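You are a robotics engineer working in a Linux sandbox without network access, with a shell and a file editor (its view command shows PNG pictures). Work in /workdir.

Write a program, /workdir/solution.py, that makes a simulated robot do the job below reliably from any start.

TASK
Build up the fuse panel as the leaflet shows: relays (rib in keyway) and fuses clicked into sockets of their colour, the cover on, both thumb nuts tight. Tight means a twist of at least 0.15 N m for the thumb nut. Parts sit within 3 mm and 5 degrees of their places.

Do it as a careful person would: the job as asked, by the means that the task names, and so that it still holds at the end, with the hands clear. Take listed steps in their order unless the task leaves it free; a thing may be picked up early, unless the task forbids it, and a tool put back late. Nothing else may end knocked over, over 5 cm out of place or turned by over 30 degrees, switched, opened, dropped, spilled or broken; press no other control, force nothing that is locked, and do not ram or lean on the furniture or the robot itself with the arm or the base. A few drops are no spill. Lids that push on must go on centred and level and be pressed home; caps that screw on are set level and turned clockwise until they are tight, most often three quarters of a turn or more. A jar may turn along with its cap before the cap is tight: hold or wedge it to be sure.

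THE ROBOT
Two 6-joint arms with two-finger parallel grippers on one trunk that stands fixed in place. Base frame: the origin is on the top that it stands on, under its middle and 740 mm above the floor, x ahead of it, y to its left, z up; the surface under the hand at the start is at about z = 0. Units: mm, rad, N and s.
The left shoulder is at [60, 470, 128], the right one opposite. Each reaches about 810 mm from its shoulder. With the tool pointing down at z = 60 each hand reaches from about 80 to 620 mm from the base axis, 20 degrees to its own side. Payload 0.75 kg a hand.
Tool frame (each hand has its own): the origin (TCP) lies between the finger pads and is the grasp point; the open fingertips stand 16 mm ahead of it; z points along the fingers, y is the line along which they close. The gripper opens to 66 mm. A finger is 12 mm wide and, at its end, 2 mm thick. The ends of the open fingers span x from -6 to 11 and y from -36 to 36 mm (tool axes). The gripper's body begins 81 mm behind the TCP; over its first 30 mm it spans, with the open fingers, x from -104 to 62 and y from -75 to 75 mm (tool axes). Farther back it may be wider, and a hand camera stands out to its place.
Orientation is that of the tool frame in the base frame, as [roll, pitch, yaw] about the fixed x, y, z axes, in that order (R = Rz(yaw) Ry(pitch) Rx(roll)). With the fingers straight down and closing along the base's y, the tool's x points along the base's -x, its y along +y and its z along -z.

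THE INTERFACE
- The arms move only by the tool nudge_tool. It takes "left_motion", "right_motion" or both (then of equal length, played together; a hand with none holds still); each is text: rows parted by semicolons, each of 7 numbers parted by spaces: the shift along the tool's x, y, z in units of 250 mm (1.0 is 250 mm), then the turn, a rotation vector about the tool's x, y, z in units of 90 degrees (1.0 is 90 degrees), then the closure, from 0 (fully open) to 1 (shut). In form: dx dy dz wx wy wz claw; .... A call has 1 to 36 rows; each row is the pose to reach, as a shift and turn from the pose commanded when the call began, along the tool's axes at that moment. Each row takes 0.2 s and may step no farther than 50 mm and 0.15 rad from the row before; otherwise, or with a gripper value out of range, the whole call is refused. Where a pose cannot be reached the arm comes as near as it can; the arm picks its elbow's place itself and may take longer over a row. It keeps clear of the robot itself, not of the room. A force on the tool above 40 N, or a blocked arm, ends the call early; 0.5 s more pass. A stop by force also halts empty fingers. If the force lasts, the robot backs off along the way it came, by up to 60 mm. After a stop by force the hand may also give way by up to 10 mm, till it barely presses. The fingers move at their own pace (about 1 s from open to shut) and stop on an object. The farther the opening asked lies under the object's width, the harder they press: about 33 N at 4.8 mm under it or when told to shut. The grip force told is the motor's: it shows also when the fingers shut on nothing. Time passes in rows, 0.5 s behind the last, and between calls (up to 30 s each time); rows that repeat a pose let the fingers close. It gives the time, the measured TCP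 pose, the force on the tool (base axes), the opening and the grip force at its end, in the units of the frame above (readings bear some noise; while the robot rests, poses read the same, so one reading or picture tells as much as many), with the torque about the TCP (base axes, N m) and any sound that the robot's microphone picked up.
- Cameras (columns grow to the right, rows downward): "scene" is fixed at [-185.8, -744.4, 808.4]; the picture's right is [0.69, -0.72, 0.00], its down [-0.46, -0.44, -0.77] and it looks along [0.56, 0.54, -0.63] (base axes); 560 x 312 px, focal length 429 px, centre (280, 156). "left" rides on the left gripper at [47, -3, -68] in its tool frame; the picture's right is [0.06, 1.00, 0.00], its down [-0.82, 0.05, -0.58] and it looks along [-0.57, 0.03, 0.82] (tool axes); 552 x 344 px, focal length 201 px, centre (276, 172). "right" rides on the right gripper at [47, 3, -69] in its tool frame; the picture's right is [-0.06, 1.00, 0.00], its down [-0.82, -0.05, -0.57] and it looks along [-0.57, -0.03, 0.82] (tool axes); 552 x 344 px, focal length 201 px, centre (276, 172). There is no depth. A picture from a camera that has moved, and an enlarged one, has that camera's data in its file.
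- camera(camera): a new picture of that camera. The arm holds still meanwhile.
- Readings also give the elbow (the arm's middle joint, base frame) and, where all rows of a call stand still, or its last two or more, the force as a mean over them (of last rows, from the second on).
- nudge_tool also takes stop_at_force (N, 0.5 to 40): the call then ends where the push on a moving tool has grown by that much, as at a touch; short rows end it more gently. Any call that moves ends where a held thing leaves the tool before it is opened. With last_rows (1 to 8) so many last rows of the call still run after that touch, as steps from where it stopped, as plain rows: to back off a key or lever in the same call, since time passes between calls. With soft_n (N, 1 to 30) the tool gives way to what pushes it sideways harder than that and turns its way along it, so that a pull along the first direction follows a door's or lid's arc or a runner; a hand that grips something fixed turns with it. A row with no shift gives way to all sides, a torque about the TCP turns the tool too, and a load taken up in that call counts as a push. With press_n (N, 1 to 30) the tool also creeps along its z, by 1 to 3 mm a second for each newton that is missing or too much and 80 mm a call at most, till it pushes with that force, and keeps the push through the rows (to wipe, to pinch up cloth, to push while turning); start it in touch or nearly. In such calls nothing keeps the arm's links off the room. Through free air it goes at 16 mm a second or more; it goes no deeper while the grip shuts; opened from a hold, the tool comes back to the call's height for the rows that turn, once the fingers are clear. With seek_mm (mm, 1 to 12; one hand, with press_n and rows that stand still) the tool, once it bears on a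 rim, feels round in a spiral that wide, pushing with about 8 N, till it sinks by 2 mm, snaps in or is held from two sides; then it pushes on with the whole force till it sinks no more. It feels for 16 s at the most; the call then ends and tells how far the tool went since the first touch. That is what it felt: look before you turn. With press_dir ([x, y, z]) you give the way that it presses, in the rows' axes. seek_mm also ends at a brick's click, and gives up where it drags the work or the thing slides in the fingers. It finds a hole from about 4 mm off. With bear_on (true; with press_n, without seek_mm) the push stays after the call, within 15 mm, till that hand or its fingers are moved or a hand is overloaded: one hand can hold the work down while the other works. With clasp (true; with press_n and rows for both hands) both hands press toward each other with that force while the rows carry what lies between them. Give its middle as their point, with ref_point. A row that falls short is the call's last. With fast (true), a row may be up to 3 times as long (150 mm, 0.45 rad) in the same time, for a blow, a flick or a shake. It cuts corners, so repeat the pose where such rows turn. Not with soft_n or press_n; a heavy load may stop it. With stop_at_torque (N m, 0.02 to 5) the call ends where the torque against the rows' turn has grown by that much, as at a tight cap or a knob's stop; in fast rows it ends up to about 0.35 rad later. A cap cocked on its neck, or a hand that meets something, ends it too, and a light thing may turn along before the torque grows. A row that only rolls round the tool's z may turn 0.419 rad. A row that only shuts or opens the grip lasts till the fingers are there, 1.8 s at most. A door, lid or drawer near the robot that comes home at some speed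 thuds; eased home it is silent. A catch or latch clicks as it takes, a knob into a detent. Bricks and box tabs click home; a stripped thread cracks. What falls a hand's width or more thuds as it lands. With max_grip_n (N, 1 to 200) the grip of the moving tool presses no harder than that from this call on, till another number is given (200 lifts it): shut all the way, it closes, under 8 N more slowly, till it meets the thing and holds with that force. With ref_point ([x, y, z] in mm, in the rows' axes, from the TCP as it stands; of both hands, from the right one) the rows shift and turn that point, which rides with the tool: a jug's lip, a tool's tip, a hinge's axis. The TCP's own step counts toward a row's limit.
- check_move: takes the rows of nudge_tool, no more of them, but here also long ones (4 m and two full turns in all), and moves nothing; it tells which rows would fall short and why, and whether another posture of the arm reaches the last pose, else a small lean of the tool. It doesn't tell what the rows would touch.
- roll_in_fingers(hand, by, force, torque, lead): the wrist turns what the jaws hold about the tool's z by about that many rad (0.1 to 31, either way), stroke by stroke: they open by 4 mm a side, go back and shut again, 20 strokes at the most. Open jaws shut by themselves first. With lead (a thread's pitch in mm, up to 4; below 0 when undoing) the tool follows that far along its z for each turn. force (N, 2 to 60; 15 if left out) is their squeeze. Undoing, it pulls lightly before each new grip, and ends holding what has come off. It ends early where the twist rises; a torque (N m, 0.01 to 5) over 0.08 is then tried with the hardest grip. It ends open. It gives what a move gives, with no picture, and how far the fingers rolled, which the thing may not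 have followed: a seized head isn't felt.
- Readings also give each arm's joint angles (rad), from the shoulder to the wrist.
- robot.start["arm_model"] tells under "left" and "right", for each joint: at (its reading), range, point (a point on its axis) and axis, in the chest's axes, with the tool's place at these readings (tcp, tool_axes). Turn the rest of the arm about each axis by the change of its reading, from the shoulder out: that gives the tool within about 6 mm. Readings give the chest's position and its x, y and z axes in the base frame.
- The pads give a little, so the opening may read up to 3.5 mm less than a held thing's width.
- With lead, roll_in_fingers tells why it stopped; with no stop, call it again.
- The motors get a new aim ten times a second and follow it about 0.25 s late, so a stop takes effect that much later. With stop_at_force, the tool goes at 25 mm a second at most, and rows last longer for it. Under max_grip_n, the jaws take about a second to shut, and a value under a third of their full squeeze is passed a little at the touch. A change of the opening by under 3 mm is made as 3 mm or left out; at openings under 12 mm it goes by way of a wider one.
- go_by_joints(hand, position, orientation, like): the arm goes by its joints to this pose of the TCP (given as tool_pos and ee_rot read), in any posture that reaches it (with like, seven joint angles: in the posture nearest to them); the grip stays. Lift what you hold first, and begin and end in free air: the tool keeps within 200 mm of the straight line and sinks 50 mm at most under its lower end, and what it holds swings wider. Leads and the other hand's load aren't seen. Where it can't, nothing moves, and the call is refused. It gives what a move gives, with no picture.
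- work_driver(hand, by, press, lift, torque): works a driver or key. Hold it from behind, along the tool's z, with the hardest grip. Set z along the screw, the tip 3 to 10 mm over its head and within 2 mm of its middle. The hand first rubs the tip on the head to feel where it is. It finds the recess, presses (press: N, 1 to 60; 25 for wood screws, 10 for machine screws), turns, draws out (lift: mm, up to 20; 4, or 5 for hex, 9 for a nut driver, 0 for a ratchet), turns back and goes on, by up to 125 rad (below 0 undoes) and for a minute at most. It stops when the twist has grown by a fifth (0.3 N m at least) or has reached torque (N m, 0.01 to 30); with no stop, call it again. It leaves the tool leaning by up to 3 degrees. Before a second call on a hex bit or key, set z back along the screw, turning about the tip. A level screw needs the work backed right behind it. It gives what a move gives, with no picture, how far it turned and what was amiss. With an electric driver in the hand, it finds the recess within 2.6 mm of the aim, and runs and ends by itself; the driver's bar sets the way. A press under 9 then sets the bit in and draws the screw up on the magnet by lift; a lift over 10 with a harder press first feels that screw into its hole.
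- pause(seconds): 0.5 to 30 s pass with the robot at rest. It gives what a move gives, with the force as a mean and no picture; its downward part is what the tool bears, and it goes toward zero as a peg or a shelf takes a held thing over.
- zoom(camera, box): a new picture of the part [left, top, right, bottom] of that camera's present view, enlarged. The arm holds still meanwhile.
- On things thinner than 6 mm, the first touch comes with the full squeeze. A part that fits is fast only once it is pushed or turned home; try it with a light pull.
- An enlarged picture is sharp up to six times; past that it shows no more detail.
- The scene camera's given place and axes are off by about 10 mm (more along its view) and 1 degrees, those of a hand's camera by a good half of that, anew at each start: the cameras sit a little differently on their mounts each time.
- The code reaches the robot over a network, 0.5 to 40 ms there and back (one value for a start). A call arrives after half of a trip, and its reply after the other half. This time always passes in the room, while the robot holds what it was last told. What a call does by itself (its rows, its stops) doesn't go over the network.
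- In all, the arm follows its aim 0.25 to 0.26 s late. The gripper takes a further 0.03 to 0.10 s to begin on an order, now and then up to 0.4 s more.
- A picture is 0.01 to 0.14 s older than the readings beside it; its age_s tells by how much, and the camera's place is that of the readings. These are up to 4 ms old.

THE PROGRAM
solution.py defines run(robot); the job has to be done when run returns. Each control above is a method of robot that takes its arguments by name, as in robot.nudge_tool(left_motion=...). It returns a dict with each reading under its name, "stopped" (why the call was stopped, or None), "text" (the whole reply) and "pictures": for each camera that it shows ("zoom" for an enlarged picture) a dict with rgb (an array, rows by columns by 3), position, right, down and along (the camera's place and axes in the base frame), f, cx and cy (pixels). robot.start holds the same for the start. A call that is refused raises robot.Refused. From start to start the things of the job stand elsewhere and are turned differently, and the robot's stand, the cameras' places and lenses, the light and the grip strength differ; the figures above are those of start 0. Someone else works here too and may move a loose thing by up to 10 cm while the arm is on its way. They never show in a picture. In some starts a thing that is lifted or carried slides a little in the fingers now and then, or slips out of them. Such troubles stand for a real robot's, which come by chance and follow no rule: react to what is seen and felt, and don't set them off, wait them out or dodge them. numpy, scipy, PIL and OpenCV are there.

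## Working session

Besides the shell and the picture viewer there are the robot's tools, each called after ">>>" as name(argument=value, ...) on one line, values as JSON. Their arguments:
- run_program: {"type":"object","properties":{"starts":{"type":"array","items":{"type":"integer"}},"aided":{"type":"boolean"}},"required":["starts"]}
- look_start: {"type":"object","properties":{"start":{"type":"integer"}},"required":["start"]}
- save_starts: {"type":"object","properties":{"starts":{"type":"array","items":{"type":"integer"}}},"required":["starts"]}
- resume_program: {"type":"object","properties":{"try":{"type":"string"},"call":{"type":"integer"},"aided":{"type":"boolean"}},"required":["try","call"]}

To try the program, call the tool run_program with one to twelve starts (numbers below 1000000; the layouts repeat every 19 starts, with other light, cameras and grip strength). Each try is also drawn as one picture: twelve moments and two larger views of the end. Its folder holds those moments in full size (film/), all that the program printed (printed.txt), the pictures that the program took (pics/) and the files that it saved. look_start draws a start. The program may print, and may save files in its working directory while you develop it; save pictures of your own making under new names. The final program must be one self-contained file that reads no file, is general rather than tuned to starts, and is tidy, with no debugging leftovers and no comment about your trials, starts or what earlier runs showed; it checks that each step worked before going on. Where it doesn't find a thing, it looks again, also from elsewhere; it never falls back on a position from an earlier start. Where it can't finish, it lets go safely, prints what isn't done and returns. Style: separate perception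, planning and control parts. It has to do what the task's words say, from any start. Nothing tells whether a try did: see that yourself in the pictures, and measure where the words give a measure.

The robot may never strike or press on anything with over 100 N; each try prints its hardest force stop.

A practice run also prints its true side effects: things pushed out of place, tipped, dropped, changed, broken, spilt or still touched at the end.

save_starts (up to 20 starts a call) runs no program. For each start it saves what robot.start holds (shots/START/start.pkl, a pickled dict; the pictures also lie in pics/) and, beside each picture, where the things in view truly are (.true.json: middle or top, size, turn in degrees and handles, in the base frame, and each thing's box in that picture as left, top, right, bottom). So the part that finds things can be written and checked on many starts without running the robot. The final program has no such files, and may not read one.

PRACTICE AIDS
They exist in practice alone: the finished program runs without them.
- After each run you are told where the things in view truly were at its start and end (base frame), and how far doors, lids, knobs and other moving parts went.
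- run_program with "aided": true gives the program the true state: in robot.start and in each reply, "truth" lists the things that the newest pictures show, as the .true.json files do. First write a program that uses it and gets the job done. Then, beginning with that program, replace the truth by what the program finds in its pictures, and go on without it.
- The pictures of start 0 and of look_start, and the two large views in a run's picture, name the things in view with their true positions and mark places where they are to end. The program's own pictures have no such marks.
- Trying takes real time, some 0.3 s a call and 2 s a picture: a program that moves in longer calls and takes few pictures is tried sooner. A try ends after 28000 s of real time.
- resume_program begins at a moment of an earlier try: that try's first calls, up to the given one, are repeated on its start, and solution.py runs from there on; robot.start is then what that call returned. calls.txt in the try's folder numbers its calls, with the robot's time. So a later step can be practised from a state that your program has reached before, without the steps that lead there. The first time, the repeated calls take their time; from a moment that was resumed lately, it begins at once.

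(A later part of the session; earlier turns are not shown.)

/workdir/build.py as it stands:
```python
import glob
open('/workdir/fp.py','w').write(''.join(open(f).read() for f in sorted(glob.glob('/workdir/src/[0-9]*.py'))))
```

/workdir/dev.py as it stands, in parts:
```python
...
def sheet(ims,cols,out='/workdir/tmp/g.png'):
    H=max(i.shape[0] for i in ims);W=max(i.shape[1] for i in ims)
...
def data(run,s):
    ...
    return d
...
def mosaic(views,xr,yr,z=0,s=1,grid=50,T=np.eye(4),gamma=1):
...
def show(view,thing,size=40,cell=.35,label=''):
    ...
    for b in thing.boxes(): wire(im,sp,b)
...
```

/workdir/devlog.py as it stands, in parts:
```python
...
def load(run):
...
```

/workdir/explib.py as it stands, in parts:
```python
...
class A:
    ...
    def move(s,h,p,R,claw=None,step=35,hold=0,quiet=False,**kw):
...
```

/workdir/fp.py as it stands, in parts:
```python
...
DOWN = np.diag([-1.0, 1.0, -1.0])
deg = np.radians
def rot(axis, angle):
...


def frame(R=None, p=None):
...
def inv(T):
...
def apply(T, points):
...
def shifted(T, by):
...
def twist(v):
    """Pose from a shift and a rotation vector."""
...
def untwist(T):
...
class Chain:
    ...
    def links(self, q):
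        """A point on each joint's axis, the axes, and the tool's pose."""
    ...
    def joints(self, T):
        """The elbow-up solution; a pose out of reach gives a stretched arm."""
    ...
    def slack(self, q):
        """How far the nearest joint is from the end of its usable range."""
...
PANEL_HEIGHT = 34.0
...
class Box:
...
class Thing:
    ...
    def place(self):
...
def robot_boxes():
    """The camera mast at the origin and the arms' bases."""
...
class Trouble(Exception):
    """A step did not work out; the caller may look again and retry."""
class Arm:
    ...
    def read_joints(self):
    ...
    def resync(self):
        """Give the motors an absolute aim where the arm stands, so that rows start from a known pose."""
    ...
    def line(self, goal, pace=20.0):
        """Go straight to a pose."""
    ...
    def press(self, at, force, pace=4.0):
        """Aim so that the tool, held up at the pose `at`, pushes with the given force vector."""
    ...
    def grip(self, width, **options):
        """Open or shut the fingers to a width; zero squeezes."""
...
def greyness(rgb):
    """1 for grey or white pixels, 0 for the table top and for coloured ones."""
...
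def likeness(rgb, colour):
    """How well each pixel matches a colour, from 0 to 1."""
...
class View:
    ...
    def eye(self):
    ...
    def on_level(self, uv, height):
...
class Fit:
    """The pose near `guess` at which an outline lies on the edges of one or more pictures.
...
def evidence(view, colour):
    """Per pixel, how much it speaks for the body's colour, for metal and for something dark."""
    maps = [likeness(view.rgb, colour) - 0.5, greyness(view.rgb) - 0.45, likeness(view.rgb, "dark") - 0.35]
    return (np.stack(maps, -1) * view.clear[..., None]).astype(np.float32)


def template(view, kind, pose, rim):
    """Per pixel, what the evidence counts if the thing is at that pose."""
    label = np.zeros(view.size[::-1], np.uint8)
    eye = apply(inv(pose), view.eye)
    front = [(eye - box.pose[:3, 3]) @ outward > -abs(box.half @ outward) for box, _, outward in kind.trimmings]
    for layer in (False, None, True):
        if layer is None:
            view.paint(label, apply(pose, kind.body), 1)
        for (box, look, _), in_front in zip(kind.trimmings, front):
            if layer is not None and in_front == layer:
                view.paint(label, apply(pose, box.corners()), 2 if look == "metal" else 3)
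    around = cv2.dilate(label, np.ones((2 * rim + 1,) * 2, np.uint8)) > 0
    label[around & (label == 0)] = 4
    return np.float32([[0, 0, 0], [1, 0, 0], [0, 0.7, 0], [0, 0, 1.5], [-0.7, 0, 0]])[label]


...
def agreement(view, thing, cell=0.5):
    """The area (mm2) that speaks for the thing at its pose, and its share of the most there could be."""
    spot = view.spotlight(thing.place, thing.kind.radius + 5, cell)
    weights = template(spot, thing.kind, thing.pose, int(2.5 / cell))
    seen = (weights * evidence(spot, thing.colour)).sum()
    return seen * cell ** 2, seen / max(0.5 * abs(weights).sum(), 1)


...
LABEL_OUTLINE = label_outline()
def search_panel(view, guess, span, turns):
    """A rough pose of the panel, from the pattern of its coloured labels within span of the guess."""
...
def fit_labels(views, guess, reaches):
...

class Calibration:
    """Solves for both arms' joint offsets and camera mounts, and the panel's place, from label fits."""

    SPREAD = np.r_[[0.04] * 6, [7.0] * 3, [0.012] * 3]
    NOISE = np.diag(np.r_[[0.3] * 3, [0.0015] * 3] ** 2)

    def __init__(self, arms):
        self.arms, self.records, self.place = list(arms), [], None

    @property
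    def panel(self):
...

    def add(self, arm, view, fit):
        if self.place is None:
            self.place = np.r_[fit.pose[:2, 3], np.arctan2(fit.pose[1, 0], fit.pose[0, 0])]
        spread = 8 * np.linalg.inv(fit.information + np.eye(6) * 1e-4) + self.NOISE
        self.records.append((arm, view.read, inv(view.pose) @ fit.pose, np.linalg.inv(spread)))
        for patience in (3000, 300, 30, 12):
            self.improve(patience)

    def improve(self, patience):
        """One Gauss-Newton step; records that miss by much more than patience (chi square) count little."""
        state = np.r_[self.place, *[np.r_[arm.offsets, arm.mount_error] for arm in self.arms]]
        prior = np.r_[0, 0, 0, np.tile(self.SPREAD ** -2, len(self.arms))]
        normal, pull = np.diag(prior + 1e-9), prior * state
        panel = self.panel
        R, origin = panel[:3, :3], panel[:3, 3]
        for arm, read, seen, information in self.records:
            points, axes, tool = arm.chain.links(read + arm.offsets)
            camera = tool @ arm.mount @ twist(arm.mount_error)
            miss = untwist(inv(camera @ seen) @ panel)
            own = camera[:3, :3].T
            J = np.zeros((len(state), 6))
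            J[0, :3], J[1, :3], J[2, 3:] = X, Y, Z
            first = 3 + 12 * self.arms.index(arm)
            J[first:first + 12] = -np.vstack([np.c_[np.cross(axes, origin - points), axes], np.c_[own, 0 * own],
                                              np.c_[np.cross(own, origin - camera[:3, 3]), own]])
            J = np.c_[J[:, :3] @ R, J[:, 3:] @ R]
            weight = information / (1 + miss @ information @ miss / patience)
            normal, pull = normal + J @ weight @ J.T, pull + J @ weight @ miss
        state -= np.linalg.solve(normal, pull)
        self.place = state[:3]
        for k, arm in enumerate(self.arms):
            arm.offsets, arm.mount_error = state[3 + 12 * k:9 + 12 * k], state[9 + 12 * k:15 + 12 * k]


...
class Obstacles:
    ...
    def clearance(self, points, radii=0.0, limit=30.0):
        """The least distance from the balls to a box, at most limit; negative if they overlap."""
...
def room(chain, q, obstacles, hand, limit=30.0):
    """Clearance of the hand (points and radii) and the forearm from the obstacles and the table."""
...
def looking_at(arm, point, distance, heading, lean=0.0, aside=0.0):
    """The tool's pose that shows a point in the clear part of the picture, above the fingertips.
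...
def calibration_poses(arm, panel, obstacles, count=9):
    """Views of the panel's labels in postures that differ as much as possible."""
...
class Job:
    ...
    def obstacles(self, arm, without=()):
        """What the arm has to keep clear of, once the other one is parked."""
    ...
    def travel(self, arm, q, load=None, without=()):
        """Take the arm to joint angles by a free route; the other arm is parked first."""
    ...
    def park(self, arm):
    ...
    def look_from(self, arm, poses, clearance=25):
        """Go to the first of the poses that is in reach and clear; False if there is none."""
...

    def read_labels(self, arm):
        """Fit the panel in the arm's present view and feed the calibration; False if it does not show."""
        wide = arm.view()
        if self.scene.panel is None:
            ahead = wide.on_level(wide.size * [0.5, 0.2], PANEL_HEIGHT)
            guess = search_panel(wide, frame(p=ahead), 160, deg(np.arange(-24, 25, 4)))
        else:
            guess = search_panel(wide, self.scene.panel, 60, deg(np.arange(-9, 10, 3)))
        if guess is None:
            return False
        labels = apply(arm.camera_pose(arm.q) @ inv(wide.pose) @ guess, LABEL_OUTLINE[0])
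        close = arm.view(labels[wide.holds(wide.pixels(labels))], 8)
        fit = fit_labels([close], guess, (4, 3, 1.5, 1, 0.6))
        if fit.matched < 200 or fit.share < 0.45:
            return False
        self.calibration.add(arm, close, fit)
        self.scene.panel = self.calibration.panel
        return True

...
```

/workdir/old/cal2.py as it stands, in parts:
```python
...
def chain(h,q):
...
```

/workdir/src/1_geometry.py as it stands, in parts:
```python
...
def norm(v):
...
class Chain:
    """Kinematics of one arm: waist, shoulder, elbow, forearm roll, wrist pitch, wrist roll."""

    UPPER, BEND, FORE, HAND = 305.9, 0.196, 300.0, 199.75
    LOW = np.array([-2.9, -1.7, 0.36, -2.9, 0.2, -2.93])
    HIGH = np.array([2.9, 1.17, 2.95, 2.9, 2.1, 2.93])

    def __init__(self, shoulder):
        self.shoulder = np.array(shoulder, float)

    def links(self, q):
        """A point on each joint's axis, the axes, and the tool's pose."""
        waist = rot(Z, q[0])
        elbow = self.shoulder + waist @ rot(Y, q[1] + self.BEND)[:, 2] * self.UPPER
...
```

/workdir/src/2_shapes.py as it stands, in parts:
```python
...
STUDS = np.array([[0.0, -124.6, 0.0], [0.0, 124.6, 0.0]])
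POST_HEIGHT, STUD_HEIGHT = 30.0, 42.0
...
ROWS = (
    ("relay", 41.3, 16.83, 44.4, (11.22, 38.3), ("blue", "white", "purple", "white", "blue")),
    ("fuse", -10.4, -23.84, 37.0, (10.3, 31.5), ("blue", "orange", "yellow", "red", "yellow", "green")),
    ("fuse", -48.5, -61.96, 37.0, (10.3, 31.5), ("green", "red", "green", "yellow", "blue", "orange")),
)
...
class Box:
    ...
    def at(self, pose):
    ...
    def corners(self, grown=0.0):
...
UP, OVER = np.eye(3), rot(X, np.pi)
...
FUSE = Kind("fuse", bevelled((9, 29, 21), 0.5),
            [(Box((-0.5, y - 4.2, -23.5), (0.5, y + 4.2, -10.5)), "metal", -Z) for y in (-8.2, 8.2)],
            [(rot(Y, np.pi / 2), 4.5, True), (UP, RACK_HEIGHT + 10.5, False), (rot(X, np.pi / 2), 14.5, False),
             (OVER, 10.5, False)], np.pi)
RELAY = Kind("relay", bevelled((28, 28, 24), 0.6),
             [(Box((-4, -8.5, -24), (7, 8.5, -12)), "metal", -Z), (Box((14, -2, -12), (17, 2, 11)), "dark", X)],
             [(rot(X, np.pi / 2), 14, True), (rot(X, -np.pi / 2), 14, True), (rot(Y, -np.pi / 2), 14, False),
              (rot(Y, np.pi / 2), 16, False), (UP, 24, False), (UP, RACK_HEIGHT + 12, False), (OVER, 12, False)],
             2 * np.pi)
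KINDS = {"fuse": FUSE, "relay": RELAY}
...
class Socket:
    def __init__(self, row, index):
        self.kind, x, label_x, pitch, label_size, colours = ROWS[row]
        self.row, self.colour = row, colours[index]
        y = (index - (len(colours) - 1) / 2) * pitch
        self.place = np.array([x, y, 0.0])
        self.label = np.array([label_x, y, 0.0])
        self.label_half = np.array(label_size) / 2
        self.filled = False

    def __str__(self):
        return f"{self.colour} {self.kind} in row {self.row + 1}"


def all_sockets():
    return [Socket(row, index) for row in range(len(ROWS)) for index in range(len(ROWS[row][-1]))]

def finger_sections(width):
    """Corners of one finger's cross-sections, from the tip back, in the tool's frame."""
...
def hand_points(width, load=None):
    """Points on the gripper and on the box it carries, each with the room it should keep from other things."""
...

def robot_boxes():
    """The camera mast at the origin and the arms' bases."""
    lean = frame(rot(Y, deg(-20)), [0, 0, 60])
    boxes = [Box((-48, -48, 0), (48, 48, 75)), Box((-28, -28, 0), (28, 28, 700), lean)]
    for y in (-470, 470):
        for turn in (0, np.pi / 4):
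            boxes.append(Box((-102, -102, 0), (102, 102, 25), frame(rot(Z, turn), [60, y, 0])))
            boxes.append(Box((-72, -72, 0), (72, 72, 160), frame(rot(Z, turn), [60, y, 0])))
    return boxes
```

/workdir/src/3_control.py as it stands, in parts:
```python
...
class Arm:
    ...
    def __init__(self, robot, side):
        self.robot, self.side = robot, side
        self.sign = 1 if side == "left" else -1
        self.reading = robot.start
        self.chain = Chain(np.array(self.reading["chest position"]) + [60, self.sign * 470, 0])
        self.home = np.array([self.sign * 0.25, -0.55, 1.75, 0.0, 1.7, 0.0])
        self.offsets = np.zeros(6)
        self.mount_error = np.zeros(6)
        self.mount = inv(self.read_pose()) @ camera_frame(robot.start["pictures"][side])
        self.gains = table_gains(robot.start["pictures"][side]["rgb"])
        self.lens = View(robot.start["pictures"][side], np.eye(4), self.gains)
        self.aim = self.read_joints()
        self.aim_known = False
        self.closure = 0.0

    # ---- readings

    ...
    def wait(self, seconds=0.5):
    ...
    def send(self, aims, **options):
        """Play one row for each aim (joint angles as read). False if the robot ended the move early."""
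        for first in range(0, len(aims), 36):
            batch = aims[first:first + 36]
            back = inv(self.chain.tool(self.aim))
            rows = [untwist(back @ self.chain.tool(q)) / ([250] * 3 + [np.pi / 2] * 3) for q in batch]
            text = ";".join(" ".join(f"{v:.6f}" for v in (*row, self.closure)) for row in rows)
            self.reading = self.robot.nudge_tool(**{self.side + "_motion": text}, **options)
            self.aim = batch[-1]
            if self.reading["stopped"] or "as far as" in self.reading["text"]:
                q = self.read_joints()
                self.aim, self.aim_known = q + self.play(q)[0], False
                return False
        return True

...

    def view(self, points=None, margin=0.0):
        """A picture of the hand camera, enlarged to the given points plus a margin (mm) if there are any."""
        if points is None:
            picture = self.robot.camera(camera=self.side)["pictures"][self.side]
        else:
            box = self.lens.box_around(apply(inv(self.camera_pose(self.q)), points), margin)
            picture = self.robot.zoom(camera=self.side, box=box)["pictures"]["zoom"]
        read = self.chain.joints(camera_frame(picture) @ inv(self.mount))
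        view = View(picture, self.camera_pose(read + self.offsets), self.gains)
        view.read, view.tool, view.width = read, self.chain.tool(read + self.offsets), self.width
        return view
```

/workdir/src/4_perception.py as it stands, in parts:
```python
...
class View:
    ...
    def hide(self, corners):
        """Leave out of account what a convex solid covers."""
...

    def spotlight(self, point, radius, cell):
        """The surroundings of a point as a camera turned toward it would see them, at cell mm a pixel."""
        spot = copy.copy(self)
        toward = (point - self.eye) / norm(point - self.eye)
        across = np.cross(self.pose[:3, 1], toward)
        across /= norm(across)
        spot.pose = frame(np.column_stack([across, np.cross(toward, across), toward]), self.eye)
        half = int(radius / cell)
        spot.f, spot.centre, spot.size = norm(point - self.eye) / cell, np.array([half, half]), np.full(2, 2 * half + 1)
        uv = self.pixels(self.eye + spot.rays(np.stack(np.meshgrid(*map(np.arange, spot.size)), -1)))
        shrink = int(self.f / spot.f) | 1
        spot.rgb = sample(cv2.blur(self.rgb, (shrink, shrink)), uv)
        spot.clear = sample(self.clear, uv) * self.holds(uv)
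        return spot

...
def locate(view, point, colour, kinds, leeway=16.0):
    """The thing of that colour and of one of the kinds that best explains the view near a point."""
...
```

View /workdir/tmp/g.png

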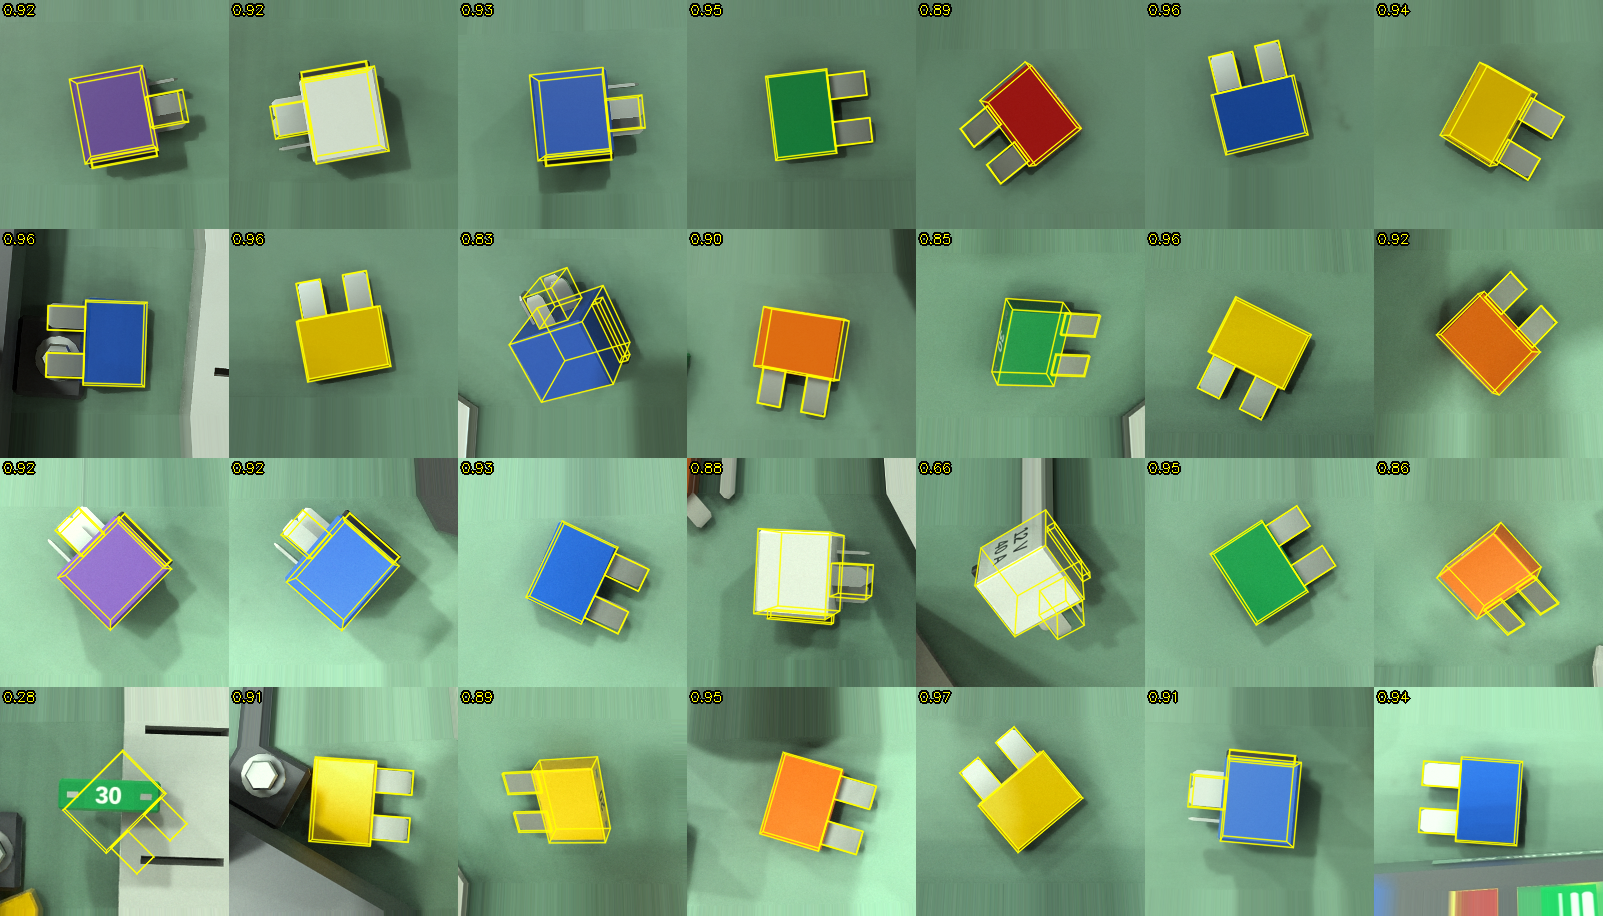

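```bash
cd /workdir; python3 - <<'E'
s=open('/workdir/src/4_perception.py').read()
s=s.replace('''    """Per pixel, how much it speaks for the body's colour, for metal and for something dark."""
    maps = [likeness(view.rgb, colour) - 0.5, greyness(view.rgb) - 0.45, likeness(view.rgb, "dark") - 0.35]
''','''    """Per pixel: how like the body's colour, metal and something dark it is, and whether it counts."""
    maps = [likeness(view.rgb, colour), greyness(view.rgb), likeness(view.rgb, "dark"), np.ones_like(view.clear)]
''')
s=s.replace('''    around = cv2.dilate(label, np.ones((2 * rim + 1,) * 2, np.uint8)) > 0
    label[around & (label == 0)] = 4
    return np.float32([[0, 0, 0], [1, 0, 0], [0, 0.7, 0], [0, 0, 1.5], [-0.7, 0, 0]])[label]
''','''    brush = np.ones((2 * rim + 1,) * 2, np.uint8)
    for inside, around in ((2, 4), (1, 5)):
        label[(cv2.dilate(np.uint8(label == inside), brush) > 0) & (label == 0)] = around
    return TEMPLATE_WEIGHTS[label]
''')
s=s.replace('''def template(view''','''# Rows: elsewhere, body, metal, dark trimming, around the metal, around the body.
TEMPLATE_WEIGHTS = np.float32([[0, 0, 0, 0], [1, 0, 0, -0.45], [0, 0.7, 0, -0.3], [0, 0, 1.5, -0.6],
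                               [-0.3, -0.25, 0, 0], [-0.7, 0, 0, 0]])


def template(view''')
s=s.replace("return seen * cell ** 2, seen / max(0.5 * abs(weights).sum(), 1)","return seen * cell ** 2, seen / max(np.maximum(weights.sum(-1), 0).sum(), 1)")
s=s.replace('''class Calibration:''','''def fingertip_outline(width):
    """The edges of both fingertips that stand out in the hand camera's picture."""
    upper, lower = np.array([8.16, width / 2 + 0.2, 16.0]), np.array([-2.0, width / 2 + 0.3, 16.07])
    outer, inner = np.array([0.207, 0.421, -1]), np.array([-0.419, 0.133, -1])
    rows = [(upper + 1.75 * Y + back * outer, outer, X) for back in range(2, 19, 2)]
    rows += [(lower + back * inner, inner, -Y) for back in range(2, 19, 2)]
    rows += [(upper + share * (lower - upper), X, -Y) for share in np.linspace(0.2, 0.8, 6)]
    return tuple(np.vstack([column, np.array(column) * [1, -1, 1]]) for column in zip(*rows))


def fit_fingertips(view):
    """Where the tool's frame shows in a view of the open fingers."""
    outline, image = fingertip_outline(view.width), -np.sqrt(view.rgb.mean(2))
    prior = np.diag([0.003] * 3 + [1e4] * 3)
    fits = [Fit([(view, image)], lambda view, pose: outline, view.tool @ frame(p=np.array(shift)), (6, 4, 2, 1, 0.6), prior, 1.0)
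            for shift in [(0, 0, 0), (-6, 0, 8), (6, 0, -8), (-10, 0, 15), (0, 7, 0), (0, -7, 0), (6, 0, 4), (-6, 0, -4)]]
    return max(fits, key=lambda fit: fit.matched)


class Calibration:''')
s=s.replace('''    """Solves for both arms' joint offsets and camera mounts, and the panel's place, from label fits."""''','''    """Solves for both arms' joint offsets and camera mounts, and the panel's place.

    It is fed with fits of the panel's labels and of the fingertips.
    """''')
s=s.replace('''    def add(self, arm, view, fit):
        if self.place is None:
            self.place = np.r_[fit.pose[:2, 3], np.arctan2(fit.pose[1, 0], fit.pose[0, 0])]
        spread = 8 * np.linalg.inv(fit.information + np.eye(6) * 1e-4) + self.NOISE
        self.records.append((arm, view.read, inv(view.pose) @ fit.pose, np.linalg.inv(spread)))
''','''    def add(self, arm, view, fit, of_panel=True):
        if of_panel and not self.has_panel:
            self.place = np.r_[fit.pose[:2, 3], np.arctan2(fit.pose[1, 0], fit.pose[0, 0])]
            self.has_panel = True
        spread = 8 * np.linalg.inv(fit.information + np.eye(6) * 1e-4) + self.NOISE
        self.records.append((arm, view.read, inv(view.pose) @ fit.pose, np.linalg.inv(spread), of_panel))
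''')
s=s.replace("self.arms, self.records, self.place = list(arms), [], None","self.arms, self.records = list(arms), []\n        self.place, self.has_panel = np.zeros(3), False")
s=s.replace('''        panel = self.panel
        R, origin = panel[:3, :3], panel[:3, 3]
        for arm, read, seen, information in self.records:
            points, axes, tool = arm.chain.links(read + arm.offsets)
            camera = tool @ arm.mount @ twist(arm.mount_error)
            miss = untwist(inv(camera @ seen) @ panel)
            own = camera[:3, :3].T
            J = np.zeros((len(state), 6))
            J[0, :3], J[1, :3], J[2, 3:] = X, Y, Z
            first = 3 + 12 * self.arms.index(arm)
            J[first:first + 12] = -np.vstack([np.c_[np.cross(axes, origin - points), axes], np.c_[own, 0 * own],
                                              np.c_[np.cross(own, origin - camera[:3, 3]), own]])
''','''        for arm, read, seen, information, of_panel in self.records:
            points, axes, tool = arm.chain.links(read + arm.offsets)
            camera = tool @ arm.mount @ twist(arm.mount_error)
            target = self.panel if of_panel else tool
            miss = untwist(inv(camera @ seen) @ target)
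            own, R, origin = camera[:3, :3].T, target[:3, :3], target[:3, 3]
            J = np.zeros((len(state), 6))
            first = 3 + 12 * self.arms.index(arm)
            if of_panel:
                J[0, :3], J[1, :3], J[2, 3:] = X, Y, Z
                J[first:first + 6] = -np.c_[np.cross(axes, origin - points), axes]
            J[first + 6:first + 12] = -np.vstack([np.c_[own, 0 * own], np.c_[np.cross(own, origin - camera[:3, 3]), own]])
''')
open('/workdir/src/4_perception.py','w').write(s)

s=open('/workdir/src/8_job.py').read()
a=s.index("    def read_labels")
s=s[:a]+'''    def read_fingertips(self, arm):
        view = arm.view(apply(arm.pose, fingertip_outline(arm.width)[0]), 14)
        fit = fit_fingertips(view)
        if fit.share > 0.8:
            self.calibration.add(arm, view, fit, of_panel=False)
        return fit.share > 0.8

    def read_labels(self, arm):
        """Fit the panel in the arm's present view and feed the calibration; False if it does not show."""
        if self.scene.panel is None:
            view = arm.view([30, 0, 522, 306])
            guess = search_panel(view, frame(p=view.on_level([276, 60], PANEL_HEIGHT)), 200, deg(np.arange(-24, 25, 4)))
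        else:
            view = arm.view(apply(self.scene.panel, LABEL_OUTLINE[0]), 15)
            guess = search_panel(view, self.scene.panel, 60, deg(np.arange(-9, 10, 3)))
        if guess is None:
            return False
        fit = fit_labels([view], guess, (4, 3, 1.5, 1, 0.6))
        if fit.matched < 160 or fit.share < 0.5:
            return False
        self.calibration.add(arm, view, fit)
        self.scene.panel = self.calibration.panel
        return True

    def find_panel(self):
        for x, y in ((260, -20), (260, -170), (260, 130), (160, -20), (360, -20)):
            for arm in reversed(self.arms):
                poses = [looking_at(arm, [x, y, PANEL_HEIGHT], far, -arm.sign * deg(turn), aside=arm.sign * deg(side))
                         for far, turn, side in itertools.product((270, 230), (0, 40, 80), (0, 15, 30))]
                if self.look_from(arm, poses) and self.read_labels(arm):
                    return
        raise Trouble("the panel was not found")

    def calibrate(self):
        for arm in self.arms:
            arm.resync()
        for arm in reversed(self.arms):
            self.park(arm)
        self.find_panel()
        for arm in reversed(self.arms):
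            labels, fingertips = 0, 0
            for pose in calibration_poses(arm, self.scene.panel, self.obstacles(arm)):
                labels += self.look_from(arm, [pose]) and self.read_labels(arm)
                if labels > 3 and fingertips < 2:
                    fingertips += self.read_fingertips(arm)
            if labels < 5:
                raise Trouble(f"the {arm.side} camera could not be calibrated")
'''
s=s.replace('''arm.view([30, 0, 522, 306])''','arm.view()').replace("view.on_level([276, 60], PANEL_HEIGHT)","view.on_level(view.size * [0.5, 0.2], PANEL_HEIGHT)")
open('/workdir/src/8_job.py','w').write(s)
s=open('/workdir/src/6_planning.py').read()
s=s.replace("count=9","count=11")
open('/workdir/src/6_planning.py','w').write(s)
E
cat > src/5_scene.py <<'E'


class Scene:
    def __init__(self):
        self.panel=None
    def boxes(self, without=()):
        x=400 if self.panel is None else self.panel[0,3]+180
        return robot_boxes()+[Box((x,-330,0),(700,250,300)),Box((0,-700,0),(700,700,60))]
E
python3 build.py
cat > solution.py <<'E'
import sys; sys.path.insert(0,'/workdir')
from fp import *
import pickle,time
np.set_printoptions(suppress=True,linewidth=200,precision=1,legacy='1.25')
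def run(robot):
    t0=time.time()
    job=Job(robot); job.calibrate(); L,R=job.arms
    print('cal',len(job.calibration.records),job.calibration.place*[1,1,57.3],L.reading['time_s'],time.time()-t0)
    for a in job.arms: print(a.offsets*1e3,a.mount_error*[1,1,1,1e3,1e3,1e3])
    out=dict(rec=[(r[0].side,)+r[1:] for r in job.calibration.records],touch=[],mount={a.side:a.mount for a in job.arms})
    for a,pts in ((L,[(240,400,0,0),(240,400,50,0),(520,480,0,0),(520,480,50,0),(110,130,0,0),(110,130,50,-90),(230,530,50,90)]),(R,[(140,-200,0,0),(140,-200,50,90),(200,-290,0,0),(380,-240,0,0),(380,-240,50,0)])):
        a.grip(0)
        for x,y,t,h in pts:
            Rm=rot(Z,deg(h))@DOWN@rot(Y,deg(-t)); tip=np.array([8.2,0,16]); T=frame(Rm,np.array([x,y,0])-Rm@tip)
            q=a.chain.joints(shifted(T,100*Z))
            if a.chain.slack(q)<0: print('unreach',x,y,t); continue
            job.travel(a,q); a.line(shifted(T,7*Z))
            for z in np.arange(5.5,-8,-1.5):
                a.line(shifted(T,z*Z))
                if apply(a.pose,tip)[2]>z+2: break
            a.press(a.pose,[0,0,-8]); print(a.side,x,y,t,h,'tip z %.1f'%apply(a.pose,tip)[2],a.force); out['touch'].append((a.side,a.read_joints(),t))
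            a.line(shifted(T,100*Z))
    pickle.dump(out,open('cal.pkl','wb'))
E
```

```text
(no output)
```

>>> run_program(starts=[0,19,38])

```text
start 0: the program ran to its end; ended at 245 s after 184 calls; force stops 0; side effects: none; picture: runs/012_start0/film.png
truly, at the start (base frame, mm): panel cover middle [345.0, -480.0, 29.0], turned 135.0 degrees; blue relay middle [440.0, 61.0, 14.0], turned -157.0 degrees; white relay middle [333.0, 409.0, 14.0], turned -95.0 degrees; purple relay middle [432.0, 435.0, 14.0], turned 84.0 degrees; white relay middle [546.0, 190.0, 14.0], turned -4.0 degrees; blue relay middle [569.0, 351.0, 14.0], turned 121.0 degrees; yellow blade fuse middle [421.0, 130.0, 5.0], turned 63.0 degrees; red blade fuse middle [489.0, 251.0, 5.0], turned -48.0 degrees; yellow blade fuse middle [168.0, -71.0, 5.0], turned -118.0 degrees; orange blade fuse middle [402.0, -1.0, 5.0], turned -36.0 degrees; blue blade fuse middle [124.0, 177.0, 5.0], turned 108.0 degrees; orange blade fuse middle [407.0, -103.0, 5.0], turned -48.0 degrees; blue blade fuse middle [268.0, 113.0, 9.0], turned -178.0 degrees; yellow blade fuse middle [162.0, 84.0, 5.0], turned 104.0 degrees; green blade fuse middle [162.0, 301.0, 5.0], turned 10.0 degrees; red blade fuse middle [108.0, -37.0, 5.0], turned 121.0 degrees
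truly, at the end (base frame, mm): panel cover middle [345.0, -480.0, 29.0], turned 135.0 degrees; blue relay middle [440.0, 61.0, 14.0], turned -157.0 degrees; white relay middle [333.0, 409.0, 14.0], turned -95.0 degrees; purple relay middle [432.0, 435.0, 14.0], turned 84.0 degrees; white relay middle [546.0, 190.0, 14.0], turned -4.0 degrees; blue relay middle [569.0, 351.0, 14.0], turned 121.0 degrees; green blade fuse middle [462.0, -21.0, 5.0], turned -45.0 degrees; yellow blade fuse middle [421.0, 130.0, 5.0], turned 63.0 degrees; red blade fuse middle [489.0, 251.0, 5.0], turned -48.0 degrees; yellow blade fuse middle [168.0, -71.0, 5.0], turned -118.0 degrees; orange blade fuse middle [402.0, -1.0, 5.0], turned -36.0 degrees; blue blade fuse middle [124.0, 177.0, 5.0], turned 108.0 degrees; orange blade fuse middle [407.0, -103.0, 5.0], turned -48.0 degrees; blue blade fuse middle [268.0, 113.0, 9.0], turned -178.0 degrees; yellow blade fuse middle [162.0, 84.0, 5.0], turned 104.0 degrees; green blade fuse middle [162.0, 301.0, 5.0], turned 10.0 degrees
cal 27 [279.3 -48.9  -0.6] 95.9 62.02358555793762
[-19.    4.8  -2.7  48.7 -31.1 -30.5] [-2.1  2.7  0.1  8.4 -2.5 -0.4]
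[-36.2  -1.5  -5.9  79.7   9.1 -51.3] [-0.2  5.8 -3.7  8.5  6.9  0.6]
left 240 400 0 0 tip z -0.1 [-3.4  1.3 12.9]
left 240 400 50 0 tip z 65.4 [-0.2  0.9  2.1]
left 520 480 0 0 tip z -1.5 [ 2.9 -0.3  5.5]
unreach 520 480 50
left 110 130 0 0 tip z 6.1 [-0.6 -0.3  0.3]
left 110 130 50 -90 tip z 0.5 [ 0.  -5.9  7.1]
left 230 530 50 90 tip z 32.8 [ 0.5 -0.6  1.4]
right 140 -200 0 0 tip z -0.3 [0.3 0.1 8.1]
right 140 -200 50 90 tip z 0.5 [-2.6 -5.2 14.4]
right 200 -290 0 0 tip z 0.1 [-1.5 -1.4 13.9]
right 380 -240 0 0 tip z 1.0 [-1.  -0.2  7.7]
right 380 -240 50 0 tip z 1.3 [-0.1 -3.  10.2]

start 19: the program ran to its end; ended at 255 s after 187 calls; force stops 0; side effects: none; picture: runs/012_start19/film.png
truly, at the start (base frame, mm): panel cover middle [345.0, -480.0, 29.0], turned 135.0 degrees; blue relay middle [440.0, 61.0, 14.0], turned -157.0 degrees; white relay middle [333.0, 409.0, 14.0], turned -95.0 degrees; purple relay middle [432.0, 435.0, 14.0], turned 84.0 degrees; white relay middle [546.0, 190.0, 14.0], turned -4.0 degrees; blue relay middle [569.0, 351.0, 14.0], turned 121.0 degrees; green blade fuse middle [462.0, -21.0, 5.0], turned -45.0 degrees; yellow blade fuse middle [421.0, 130.0, 5.0], turned 63.0 degrees; red blade fuse middle [489.0, 251.0, 5.0], turned -48.0 degrees; yellow blade fuse middle [168.0, -71.0, 5.0], turned -118.0 degrees; orange blade fuse middle [402.0, -1.0, 5.0], turned -36.0 degrees; blue blade fuse middle [124.0, 177.0, 5.0], turned 108.0 degrees; orange blade fuse middle [407.0, -103.0, 5.0], turned -48.0 degrees; blue blade fuse middle [268.0, 113.0, 9.0], turned -178.0 degrees; yellow blade fuse middle [162.0, 84.0, 5.0], turned 104.0 degrees; green blade fuse middle [162.0, 301.0, 5.0], turned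 10.0 degrees
truly, at the end (base frame, mm): panel cover middle [345.0, -480.0, 29.0], turned 135.0 degrees; blue relay middle [440.0, 61.0, 14.0], turned -157.0 degrees; white relay middle [333.0, 409.0, 14.0], turned -95.0 degrees; purple relay middle [432.0, 435.0, 14.0], turned 84.0 degrees; white relay middle [546.0, 190.0, 14.0], turned -4.0 degrees; blue relay middle [569.0, 351.0, 14.0], turned 121.0 degrees; green blade fuse middle [462.0, -21.0, 5.0], turned -45.0 degrees; yellow blade fuse middle [421.0, 130.0, 5.0], turned 63.0 degrees; red blade fuse middle [489.0, 251.0, 5.0], turned -48.0 degrees; yellow blade fuse middle [168.0, -71.0, 5.0], turned -118.0 degrees; orange blade fuse middle [402.0, -1.0, 5.0], turned -36.0 degrees; blue blade fuse middle [124.0, 177.0, 5.0], turned 108.0 degrees; orange blade fuse middle [407.0, -103.0, 5.0], turned -48.0 degrees; blue blade fuse middle [268.0, 113.0, 9.0], turned -178.0 degrees; yellow blade fuse middle [162.0, 84.0, 5.0], turned 104.0 degrees; green blade fuse middle [162.0, 301.0, 5.0], turned 10.0 degrees
cal 26 [278.8 -49.1  -0.5] 98.1 62.80935454368591
[-19.7   4.8  -3.1  49.7 -30.9 -30.8] [-1.3  7.3 -0.   1.   2.1  3.7]
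[-36.2  -1.8  -5.2  80.3   9.5 -48.6] [-3.   1.  -2.4 -1.3 13.7 11.9]
left 240 400 0 0 tip z 0.2 [1.7 0.5 5.4]
left 240 400 50 0 tip z 65.6 [-1.5 -0.1  1.3]
left 520 480 0 0 tip z -1.5 [-1.8  0.8  9.8]
unreach 520 480 50
left 110 130 0 0 tip z -0.6 [0.  0.4 9.1]
left 110 130 50 -90 tip z 0.8 [-0.3 -4.4  6.5]
left 230 530 50 90 tip z 32.6 [ 0.6 -0.1  1.4]
right 140 -200 0 0 tip z -0.4 [-0.6 -1.7  8.2]
right 140 -200 50 90 tip z 0.4 [-2.5 -2.7 12.9]
right 200 -290 0 0 tip z 0.0 [1.5 0.3 7. ]
right 380 -240 0 0 tip z 0.7 [-1.6 -0.8  7. ]
right 380 -240 50 0 tip z 1.2 [-4.6 -4.  12.2]

start 38: the program ran to its end; ended at 250 s after 189 calls; force stops 0; side effects: none; picture: runs/012_start38/film.png
truly, at the start (base frame, mm): panel cover middle [345.0, -480.0, 29.0], turned 135.0 degrees; blue relay middle [440.0, 61.0, 14.0], turned -157.0 degrees; white relay middle [333.0, 409.0, 14.0], turned -95.0 degrees; purple relay middle [432.0, 435.0, 14.0], turned 84.0 degrees; white relay middle [546.0, 190.0, 14.0], turned -4.0 degrees; blue relay middle [569.0, 351.0, 14.0], turned 121.0 degrees; green blade fuse middle [462.0, -21.0, 5.0], turned -45.0 degrees; yellow blade fuse middle [421.0, 130.0, 5.0], turned 63.0 degrees; red blade fuse middle [489.0, 251.0, 5.0], turned -48.0 degrees; yellow blade fuse middle [168.0, -71.0, 5.0], turned -118.0 degrees; orange blade fuse middle [402.0, -1.0, 5.0], turned -36.0 degrees; blue blade fuse middle [124.0, 177.0, 5.0], turned 108.0 degrees; orange blade fuse middle [407.0, -103.0, 5.0], turned -48.0 degrees; blue blade fuse middle [268.0, 113.0, 9.0], turned -178.0 degrees; yellow blade fuse middle [162.0, 84.0, 5.0], turned 104.0 degrees; green blade fuse middle [162.0, 301.0, 5.0], turned 10.0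 degrees
truly, at the end (base frame, mm): panel cover middle [345.0, -480.0, 29.0], turned 135.0 degrees; blue relay middle [440.0, 61.0, 14.0], turned -157.0 degrees; white relay middle [333.0, 409.0, 14.0], turned -95.0 degrees; purple relay middle [432.0, 435.0, 14.0], turned 84.0 degrees; white relay middle [546.0, 190.0, 14.0], turned -4.0 degrees; blue relay middle [569.0, 351.0, 14.0], turned 121.0 degrees; green blade fuse middle [462.0, -21.0, 5.0], turned -45.0 degrees; yellow blade fuse middle [421.0, 130.0, 5.0], turned 63.0 degrees; red blade fuse middle [489.0, 251.0, 5.0], turned -48.0 degrees; yellow blade fuse middle [168.0, -71.0, 5.0], turned -118.0 degrees; orange blade fuse middle [402.0, -1.0, 5.0], turned -36.0 degrees; blue blade fuse middle [124.0, 177.0, 5.0], turned 108.0 degrees; orange blade fuse middle [407.0, -103.0, 5.0], turned -48.0 degrees; blue blade fuse middle [268.0, 113.0, 9.0], turned -178.0 degrees; yellow blade fuse middle [162.0, 84.0, 5.0], turned 104.0 degrees; green blade fuse middle [162.0, 301.0, 5.0], turned 10.0 degrees
cal 27 [278.4 -48.7  -0.6] 94.3 59.7509446144104
[-20.9   2.7  -0.8  47.8 -33.2 -33.8] [-3.3 -0.   5.2 12.3 -1.9 -4.9]
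[-35.4  -0.4  -6.2  80.3   9.9 -46.2] [-3.  -4.8 -9.1 -8.9  8.4  7.5]
left 240 400 0 0 tip z -0.2 [-2.9  1.1 12.4]
left 240 400 50 0 tip z 65.2 [0.9 0.5 0.7]
left 520 480 0 0 tip z -0.9 [ 0.1 -0.5  8.1]
unreach 520 480 50
left 110 130 0 0 tip z -0.4 [0.  0.4 8.7]
left 110 130 50 -90 tip z 0.9 [-1.  -5.9  7.2]
left 230 530 50 90 tip z 31.6 [ 0.7 -0.6  2.6]
right 140 -200 0 0 tip z -0.9 [ 0.5 -1.3 12.1]
right 140 -200 50 90 tip z 0.3 [-1.7  3.5 10.2]
right 200 -290 0 0 tip z -0.2 [-0.4 -0.6  8.9]
right 380 -240 0 0 tip z 0.2 [-0.2 -0.7  7.4]
right 380 -240 50 0 tip z 1.1 [-4.6 -5.1 13.7]
```

```bash
cd /workdir
python3 - <<'E'
s=open('/workdir/src/2_shapes.py').read()
s=s.replace('''def robot_boxes():''','''PANEL_BOXES = [Box((-74, -135, -PANEL_HEIGHT), (74, 135, 4.5)), Box((74, -17, -PANEL_HEIGHT), (112, 17, -4))]
PANEL_BOXES += [Box((-7, -7, 0), (7, 7, POST_HEIGHT), frame(p=stud)) for stud in STUDS]
PANEL_BOXES += [Box((-3.5, -3.5, 0), (3.5, 3.5, STUD_HEIGHT), frame(p=stud)) for stud in STUDS]
PANEL_BOXES += [Box((-13, -12, -PANEL_HEIGHT), (13, 12, 12 - PANEL_HEIGHT), frame(p=[0, y, 0])) for y in (-146, 146)]


def robot_boxes():''')
s=s.replace('''        self.filled = False

''','''        self.filled = False

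    def seats(self, panel):
        """The poses in which a part sits in this socket."""
        turns = (np.pi,) if self.kind is RELAY else (np.pi, 0)
        return [panel @ frame(rot(Z, turn), self.place + self.kind.size[2] / 2 * Z) for turn in turns]

''')
s=s.replace('''        self.kind, x, label_x, pitch, label_size, colours = ROWS[row]
        self.row, self.colour = row, colours[index]
''','''        kind, x, label_x, pitch, label_size, colours = ROWS[row]
        self.kind, self.row, self.index, self.colour = KINDS[kind], row, index, colours[index]
''')
s=s.replace('''f"{self.colour} {self.kind} in row {self.row + 1}"''','''f"{self.colour} {self.kind.name} in row {self.row + 1}, place {self.index + 1}"''')
open('/workdir/src/2_shapes.py','w').write(s)
s=open('/workdir/src/1_geometry.py').read()
s=s.replace("HIGH = np.array([2.9, 1.17, 2.95, 2.9, 2.1, 2.93])","HIGH = np.array([2.9, 1.17, 2.65, 2.9, 2.1, 2.93])")
open('/workdir/src/1_geometry.py','w').write(s)
E
cat > src/5_scene.py <<'E'


class Scene:
    def __init__(self):
        self.panel=None; self.things=[]; self.sockets=all_sockets(); self.extra=[]
    def boxes(self, without=()):
        if not self.things:
            x=400 if self.panel is None else self.panel[0,3]+180
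            return robot_boxes()+[Box((x,-330,0),(700,250,300)),Box((0,-700,0),(700,700,60))]
        boxes=robot_boxes()+[b.at(self.panel) for b in PANEL_BOXES]+self.extra
        boxes+=[s.kind.boxes[0].at(s.seats(self.panel)[0]) for s in self.sockets if s.filled and s not in without]
        return boxes+[b for t in self.things if t not in without for b in t.boxes()]
E
cat > src/7_moves.py <<'E'


# ---- how to take a part and where to bring it

HOVER = 42.0
TIP = np.array([3.1, 0.0, 16.0])


class Hold:
    """A way to hold a part: the fingers close along `axis` and come in at `angle` from the part's top."""

    def __init__(self, kind, axis, angle):
        self.kind, self.axis, self.angle = kind, axis, angle
        self.width = max(abs(box.corners() @ axis).max() for box in kind.boxes) + abs(axis) @ kind.size / 2
        approach, side = rot(axis, angle) @ -Z, np.cross(Z, axis)
        deepest = abs(side) @ kind.size / 2 - 1.3 - 5.1 * abs(np.cos(angle))
        sideways = min(2.5 * abs(np.sin(angle)), deepest if abs(np.sin(angle)) > 0.3 else 0)
        tip = side * np.sign(approach @ side) * sideways + Z * np.clip(3.5 * np.cos(angle), -1, 2.8)
        if kind is RELAY:
            tip += 1.5 * abs(axis[0]) * X
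        R = np.column_stack([np.cross(axis, approach), axis, approach])
        self.tool = frame(R, tip - R @ TIP)


def all_holds(kind):
    angles = (0, 15, 28, 35, 41, 47, 55, 70, 90, 110, 135)
    return [Hold(kind, axis, deg(angle)) for axis in (X, -X, Y, -Y)
            for angle in sorted({sign * angle for angle in angles for sign in (-1, 1)})]


HOLDS = {kind: all_holds(kind) for kind in (FUSE, RELAY)}


def access(arm, tool, obstacles, widths):
    """The widest of the openings with which the hand can come down to a pose, and its clearance; or None."""
    if tool[2, 2] > -0.5:
        return None
    low, high = arm.chain.joints(tool), arm.chain.joints(shifted(tool, HOVER * Z))
    slack = min(arm.chain.slack(low), arm.chain.slack(high))
    if slack < 0 or abs(high - low).max() > 0.5:
        return None
    for width in widths:
        hand = hand_points(width)
        clear = room(arm.chain, low, obstacles, hand, 8.0)
        if clear > 0 and room(arm.chain, high, obstacles, hand, 8.0) > 3:
            return width, min(clear, obstacles.clearance(apply(tool, hand[0]), hand[1], 8.0), 2 + 40 * slack)
    return None


class Move:
    """Take a part with an arm and a hold, and bring it to a pose: a seat in `socket`, or else a place on the table."""

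    def __init__(self, arm, hold, opening, goal, socket, cost):
        self.arm, self.hold, self.opening, self.goal, self.socket, self.cost = arm, hold, opening, goal, socket, cost


class MovePlanner:
    """Finds the first move on the shortest chain of moves that brings a part into one of the sockets."""

    def __init__(self, part, obstacles, panel, shunned):
        self.part, self.obstacles, self.panel = part, obstacles, panel
        self.options = [(arm, hold) for arm in obstacles for hold in HOLDS[part.kind]]
        self.shunned = shunned

    def on_table(self, pose, option):
        """Opening and cost of using an option on the part at a pose on the table, or None."""
        arm, hold = option
        tool = pose @ hold.tool
        if abs(tool[2, 1]) > 0.35:
            return None
        found = access(arm, tool, self.obstacles[arm], hold.width + np.array([14, 9, 5]))
        if found is None:
            return None
        return found[0], (hold.width + 14 - found[0]) / 6 + 1 / (0.5 + found[1]) + max(0, tool[2, 2] + 0.65) * 8

    def in_socket(self, seat, option):
        arm, hold = option
        if abs(hold.angle) > deg(50):
            return None
        found = access(arm, seat @ hold.tool, self.obstacles[arm], [hold.width + 3])
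        return None if found is None else 1 / (0.5 + found[1]) + abs(hold.angle)

    def resting_poses(self):
        """Poses on free patches of the table, the roomiest patches first."""
        obstacles = next(iter(self.obstacles.values()))
        grid = [np.array([x, y, 10.0]) for x in range(90, 500, 20) for y in range(-330, 460, 20)]
        rated = [(obstacles.clearance(spot[None], 0, 70) - norm(spot - self.panel[:3, 3]) / 25, k) for k, spot in enumerate(grid)]
        spots = []
        for _, k in sorted(rated, reverse=True):
            if obstacles.clearance(grid[k][None], 0, 70) > 36 and all(norm(grid[k] - spot) > 55 for spot in spots):
                spots.append(grid[k])
        kind = self.part.kind
        rests = [(R, height, 0) for R, height, usual in kind.rests if usual]
        rests += [(rot(Y, -np.pi / 2), 4.5, 0)] if kind is FUSE else [(UP, 24, 3)]
        return [(frame(rot(Z, yaw) @ R, [spot[0], spot[1], height]), cost + rank / 8)
                for rank, spot in enumerate(spots[:16]) for R, height, cost in rests for yaw in deg(np.arange(0, 360, 30))]

    def first_move(self, sockets):
        takes = {option: self.on_table(self.part.pose, option) for option in self.options if option not in self.shunned}
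        takes = {option: take for option, take in takes.items() if take}
        if not takes:
            return None
        ends = {}
        for socket, option in itertools.product(sockets, self.options):
            for seat in socket.seats(self.panel):
                cost = self.in_socket(seat, option)
                if cost is not None and (option not in ends or cost < ends[option][0]):
                    ends[option] = (cost, seat, socket)
        poses = None
        for _ in range(3):
            moves = [Move(*option, takes[option][0], *ends[option][1:], takes[option][1] + ends[option][0])
                     for option in takes if option in ends]
            if moves:
                return min(moves, key=lambda move: move.cost)
            poses = poses or self.resting_poses()
            ends = self.step_back(ends, poses, takes) or self.step_back(ends, poses, self.options)
        return None

    def step_back(self, ends, poses, options):
        """For each option that can lay the part down where one of `ends` can take it on: cost and pose."""
        best = sorted(ends, key=lambda option: ends[option][0])[:14]
        onward = []
        for pose, cost in poses:
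            takes = [(self.on_table(pose, option), option) for option in best]
            costs = [take[1] + ends[option][0] for take, option in takes if take]
            if costs:
                onward.append((cost + min(costs) - 0.1 * len(costs), pose))
        earlier = {}
        for cost, pose in sorted(onward, key=lambda one: one[0]):
            for option in options:
                if option not in earlier and (put := self.on_table(pose, option)):
                    earlier[option] = (cost + put[1], pose, None)
        return earlier
E
python3 - <<'E'
s=open('/workdir/src/3_control.py').read()
s=s.replace('''        view.read, view.tool, view.width = read, self.chain.tool(read + self.offsets), self.width
''','''        view.read, view.tool, view.width = read, self.chain.tool(read + self.offsets), self.width
        if hide_fingers:
            view.hide_fingers()
''').replace("def view(self, points=None, margin=0.0):","def view(self, points=None, margin=0.0, hide_fingers=True):")
s=s.replace('''            self.aim = batch[-1]
''','''            self.aim = batch[-1]
            self.heard += [line for line in self.reading["text"].lower().splitlines() if "sound" in line or "hear" in line]
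''').replace("        self.closure = 0.0\n","        self.closure = 0.0\n        self.heard = []\n")
open('/workdir/src/3_control.py','w').write(s)
s=open('/workdir/src/4_perception.py').read()
s=s.replace('''    def spotlight(self''','''    def hide_fingers(self):
        sections = finger_sections(self.width)
        for side, (a, b) in itertools.product((-1, 1), zip(sections, sections[1:])):
            self.hide(apply(self.tool, np.vstack([a, b]) * [1, side, 1]))

    def spotlight(self''')
open('/workdir/src/4_perception.py','w').write(s)
s=open('/workdir/src/8_job.py').read()
s=s.replace("fingertip_outline(arm.width)[0]), 14)","fingertip_outline(arm.width)[0]), 14, hide_fingers=False)")
open('/workdir/src/8_job.py','w').write(s)
E
python3 build.py
cat >> dev.py <<'E'
def save_state(job,name,**kw):
    r=job.robot; job.robot=None
    for a in job.arms: a.robot=None
    pickle.dump((job,kw),open(f'/workdir/tmp/state_{name}.pkl','wb')); job.robot=r
    for a in job.arms: a.robot=r
    print('STATE',name,'t',max(a.reading['time_s'] for a in job.arms))
def load_state(robot,name):
    job,kw=pickle.load(open(f'/workdir/tmp/state_{name}.pkl','rb')); job.robot=robot
    for a in job.arms: a.robot=robot
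    for t in job.scene.things+job.scene.sockets: t.kind=KINDS[t.kind.name]
    return job,kw
def dump(name,im): cv2.imwrite(name+'.png',im)
E
cat > solution.py <<'E'
import sys; sys.path.insert(0,'/workdir')
from dev import *
def run(robot):
    job=Job(robot); job.calibrate(); L,R=job.arms; L.wait(); save_state(job,'cal0')
E
cat > t1.py <<'E'
from dev import *
d=data(11,0); things=[]
for t,vs in d['close']:
    if 'cover' in t['name']: continue
    col=t['name'].split()[0]
    things.append(locate(vs[1],np.array(t['centre']),col,[KINDS[t['name'].split()[-1]]]))
pickle.dump([(t.kind.name,t.colour,t.pose) for t in things],open('tmp/things0.pkl','wb'))
V=[v for vs in d['survey'] for v in vs[1:]]
sheet([mosaic(V,(50,720),(-300,560),21,1.3)],1)
E
python3 t1.py
```

```text
(no output)
```

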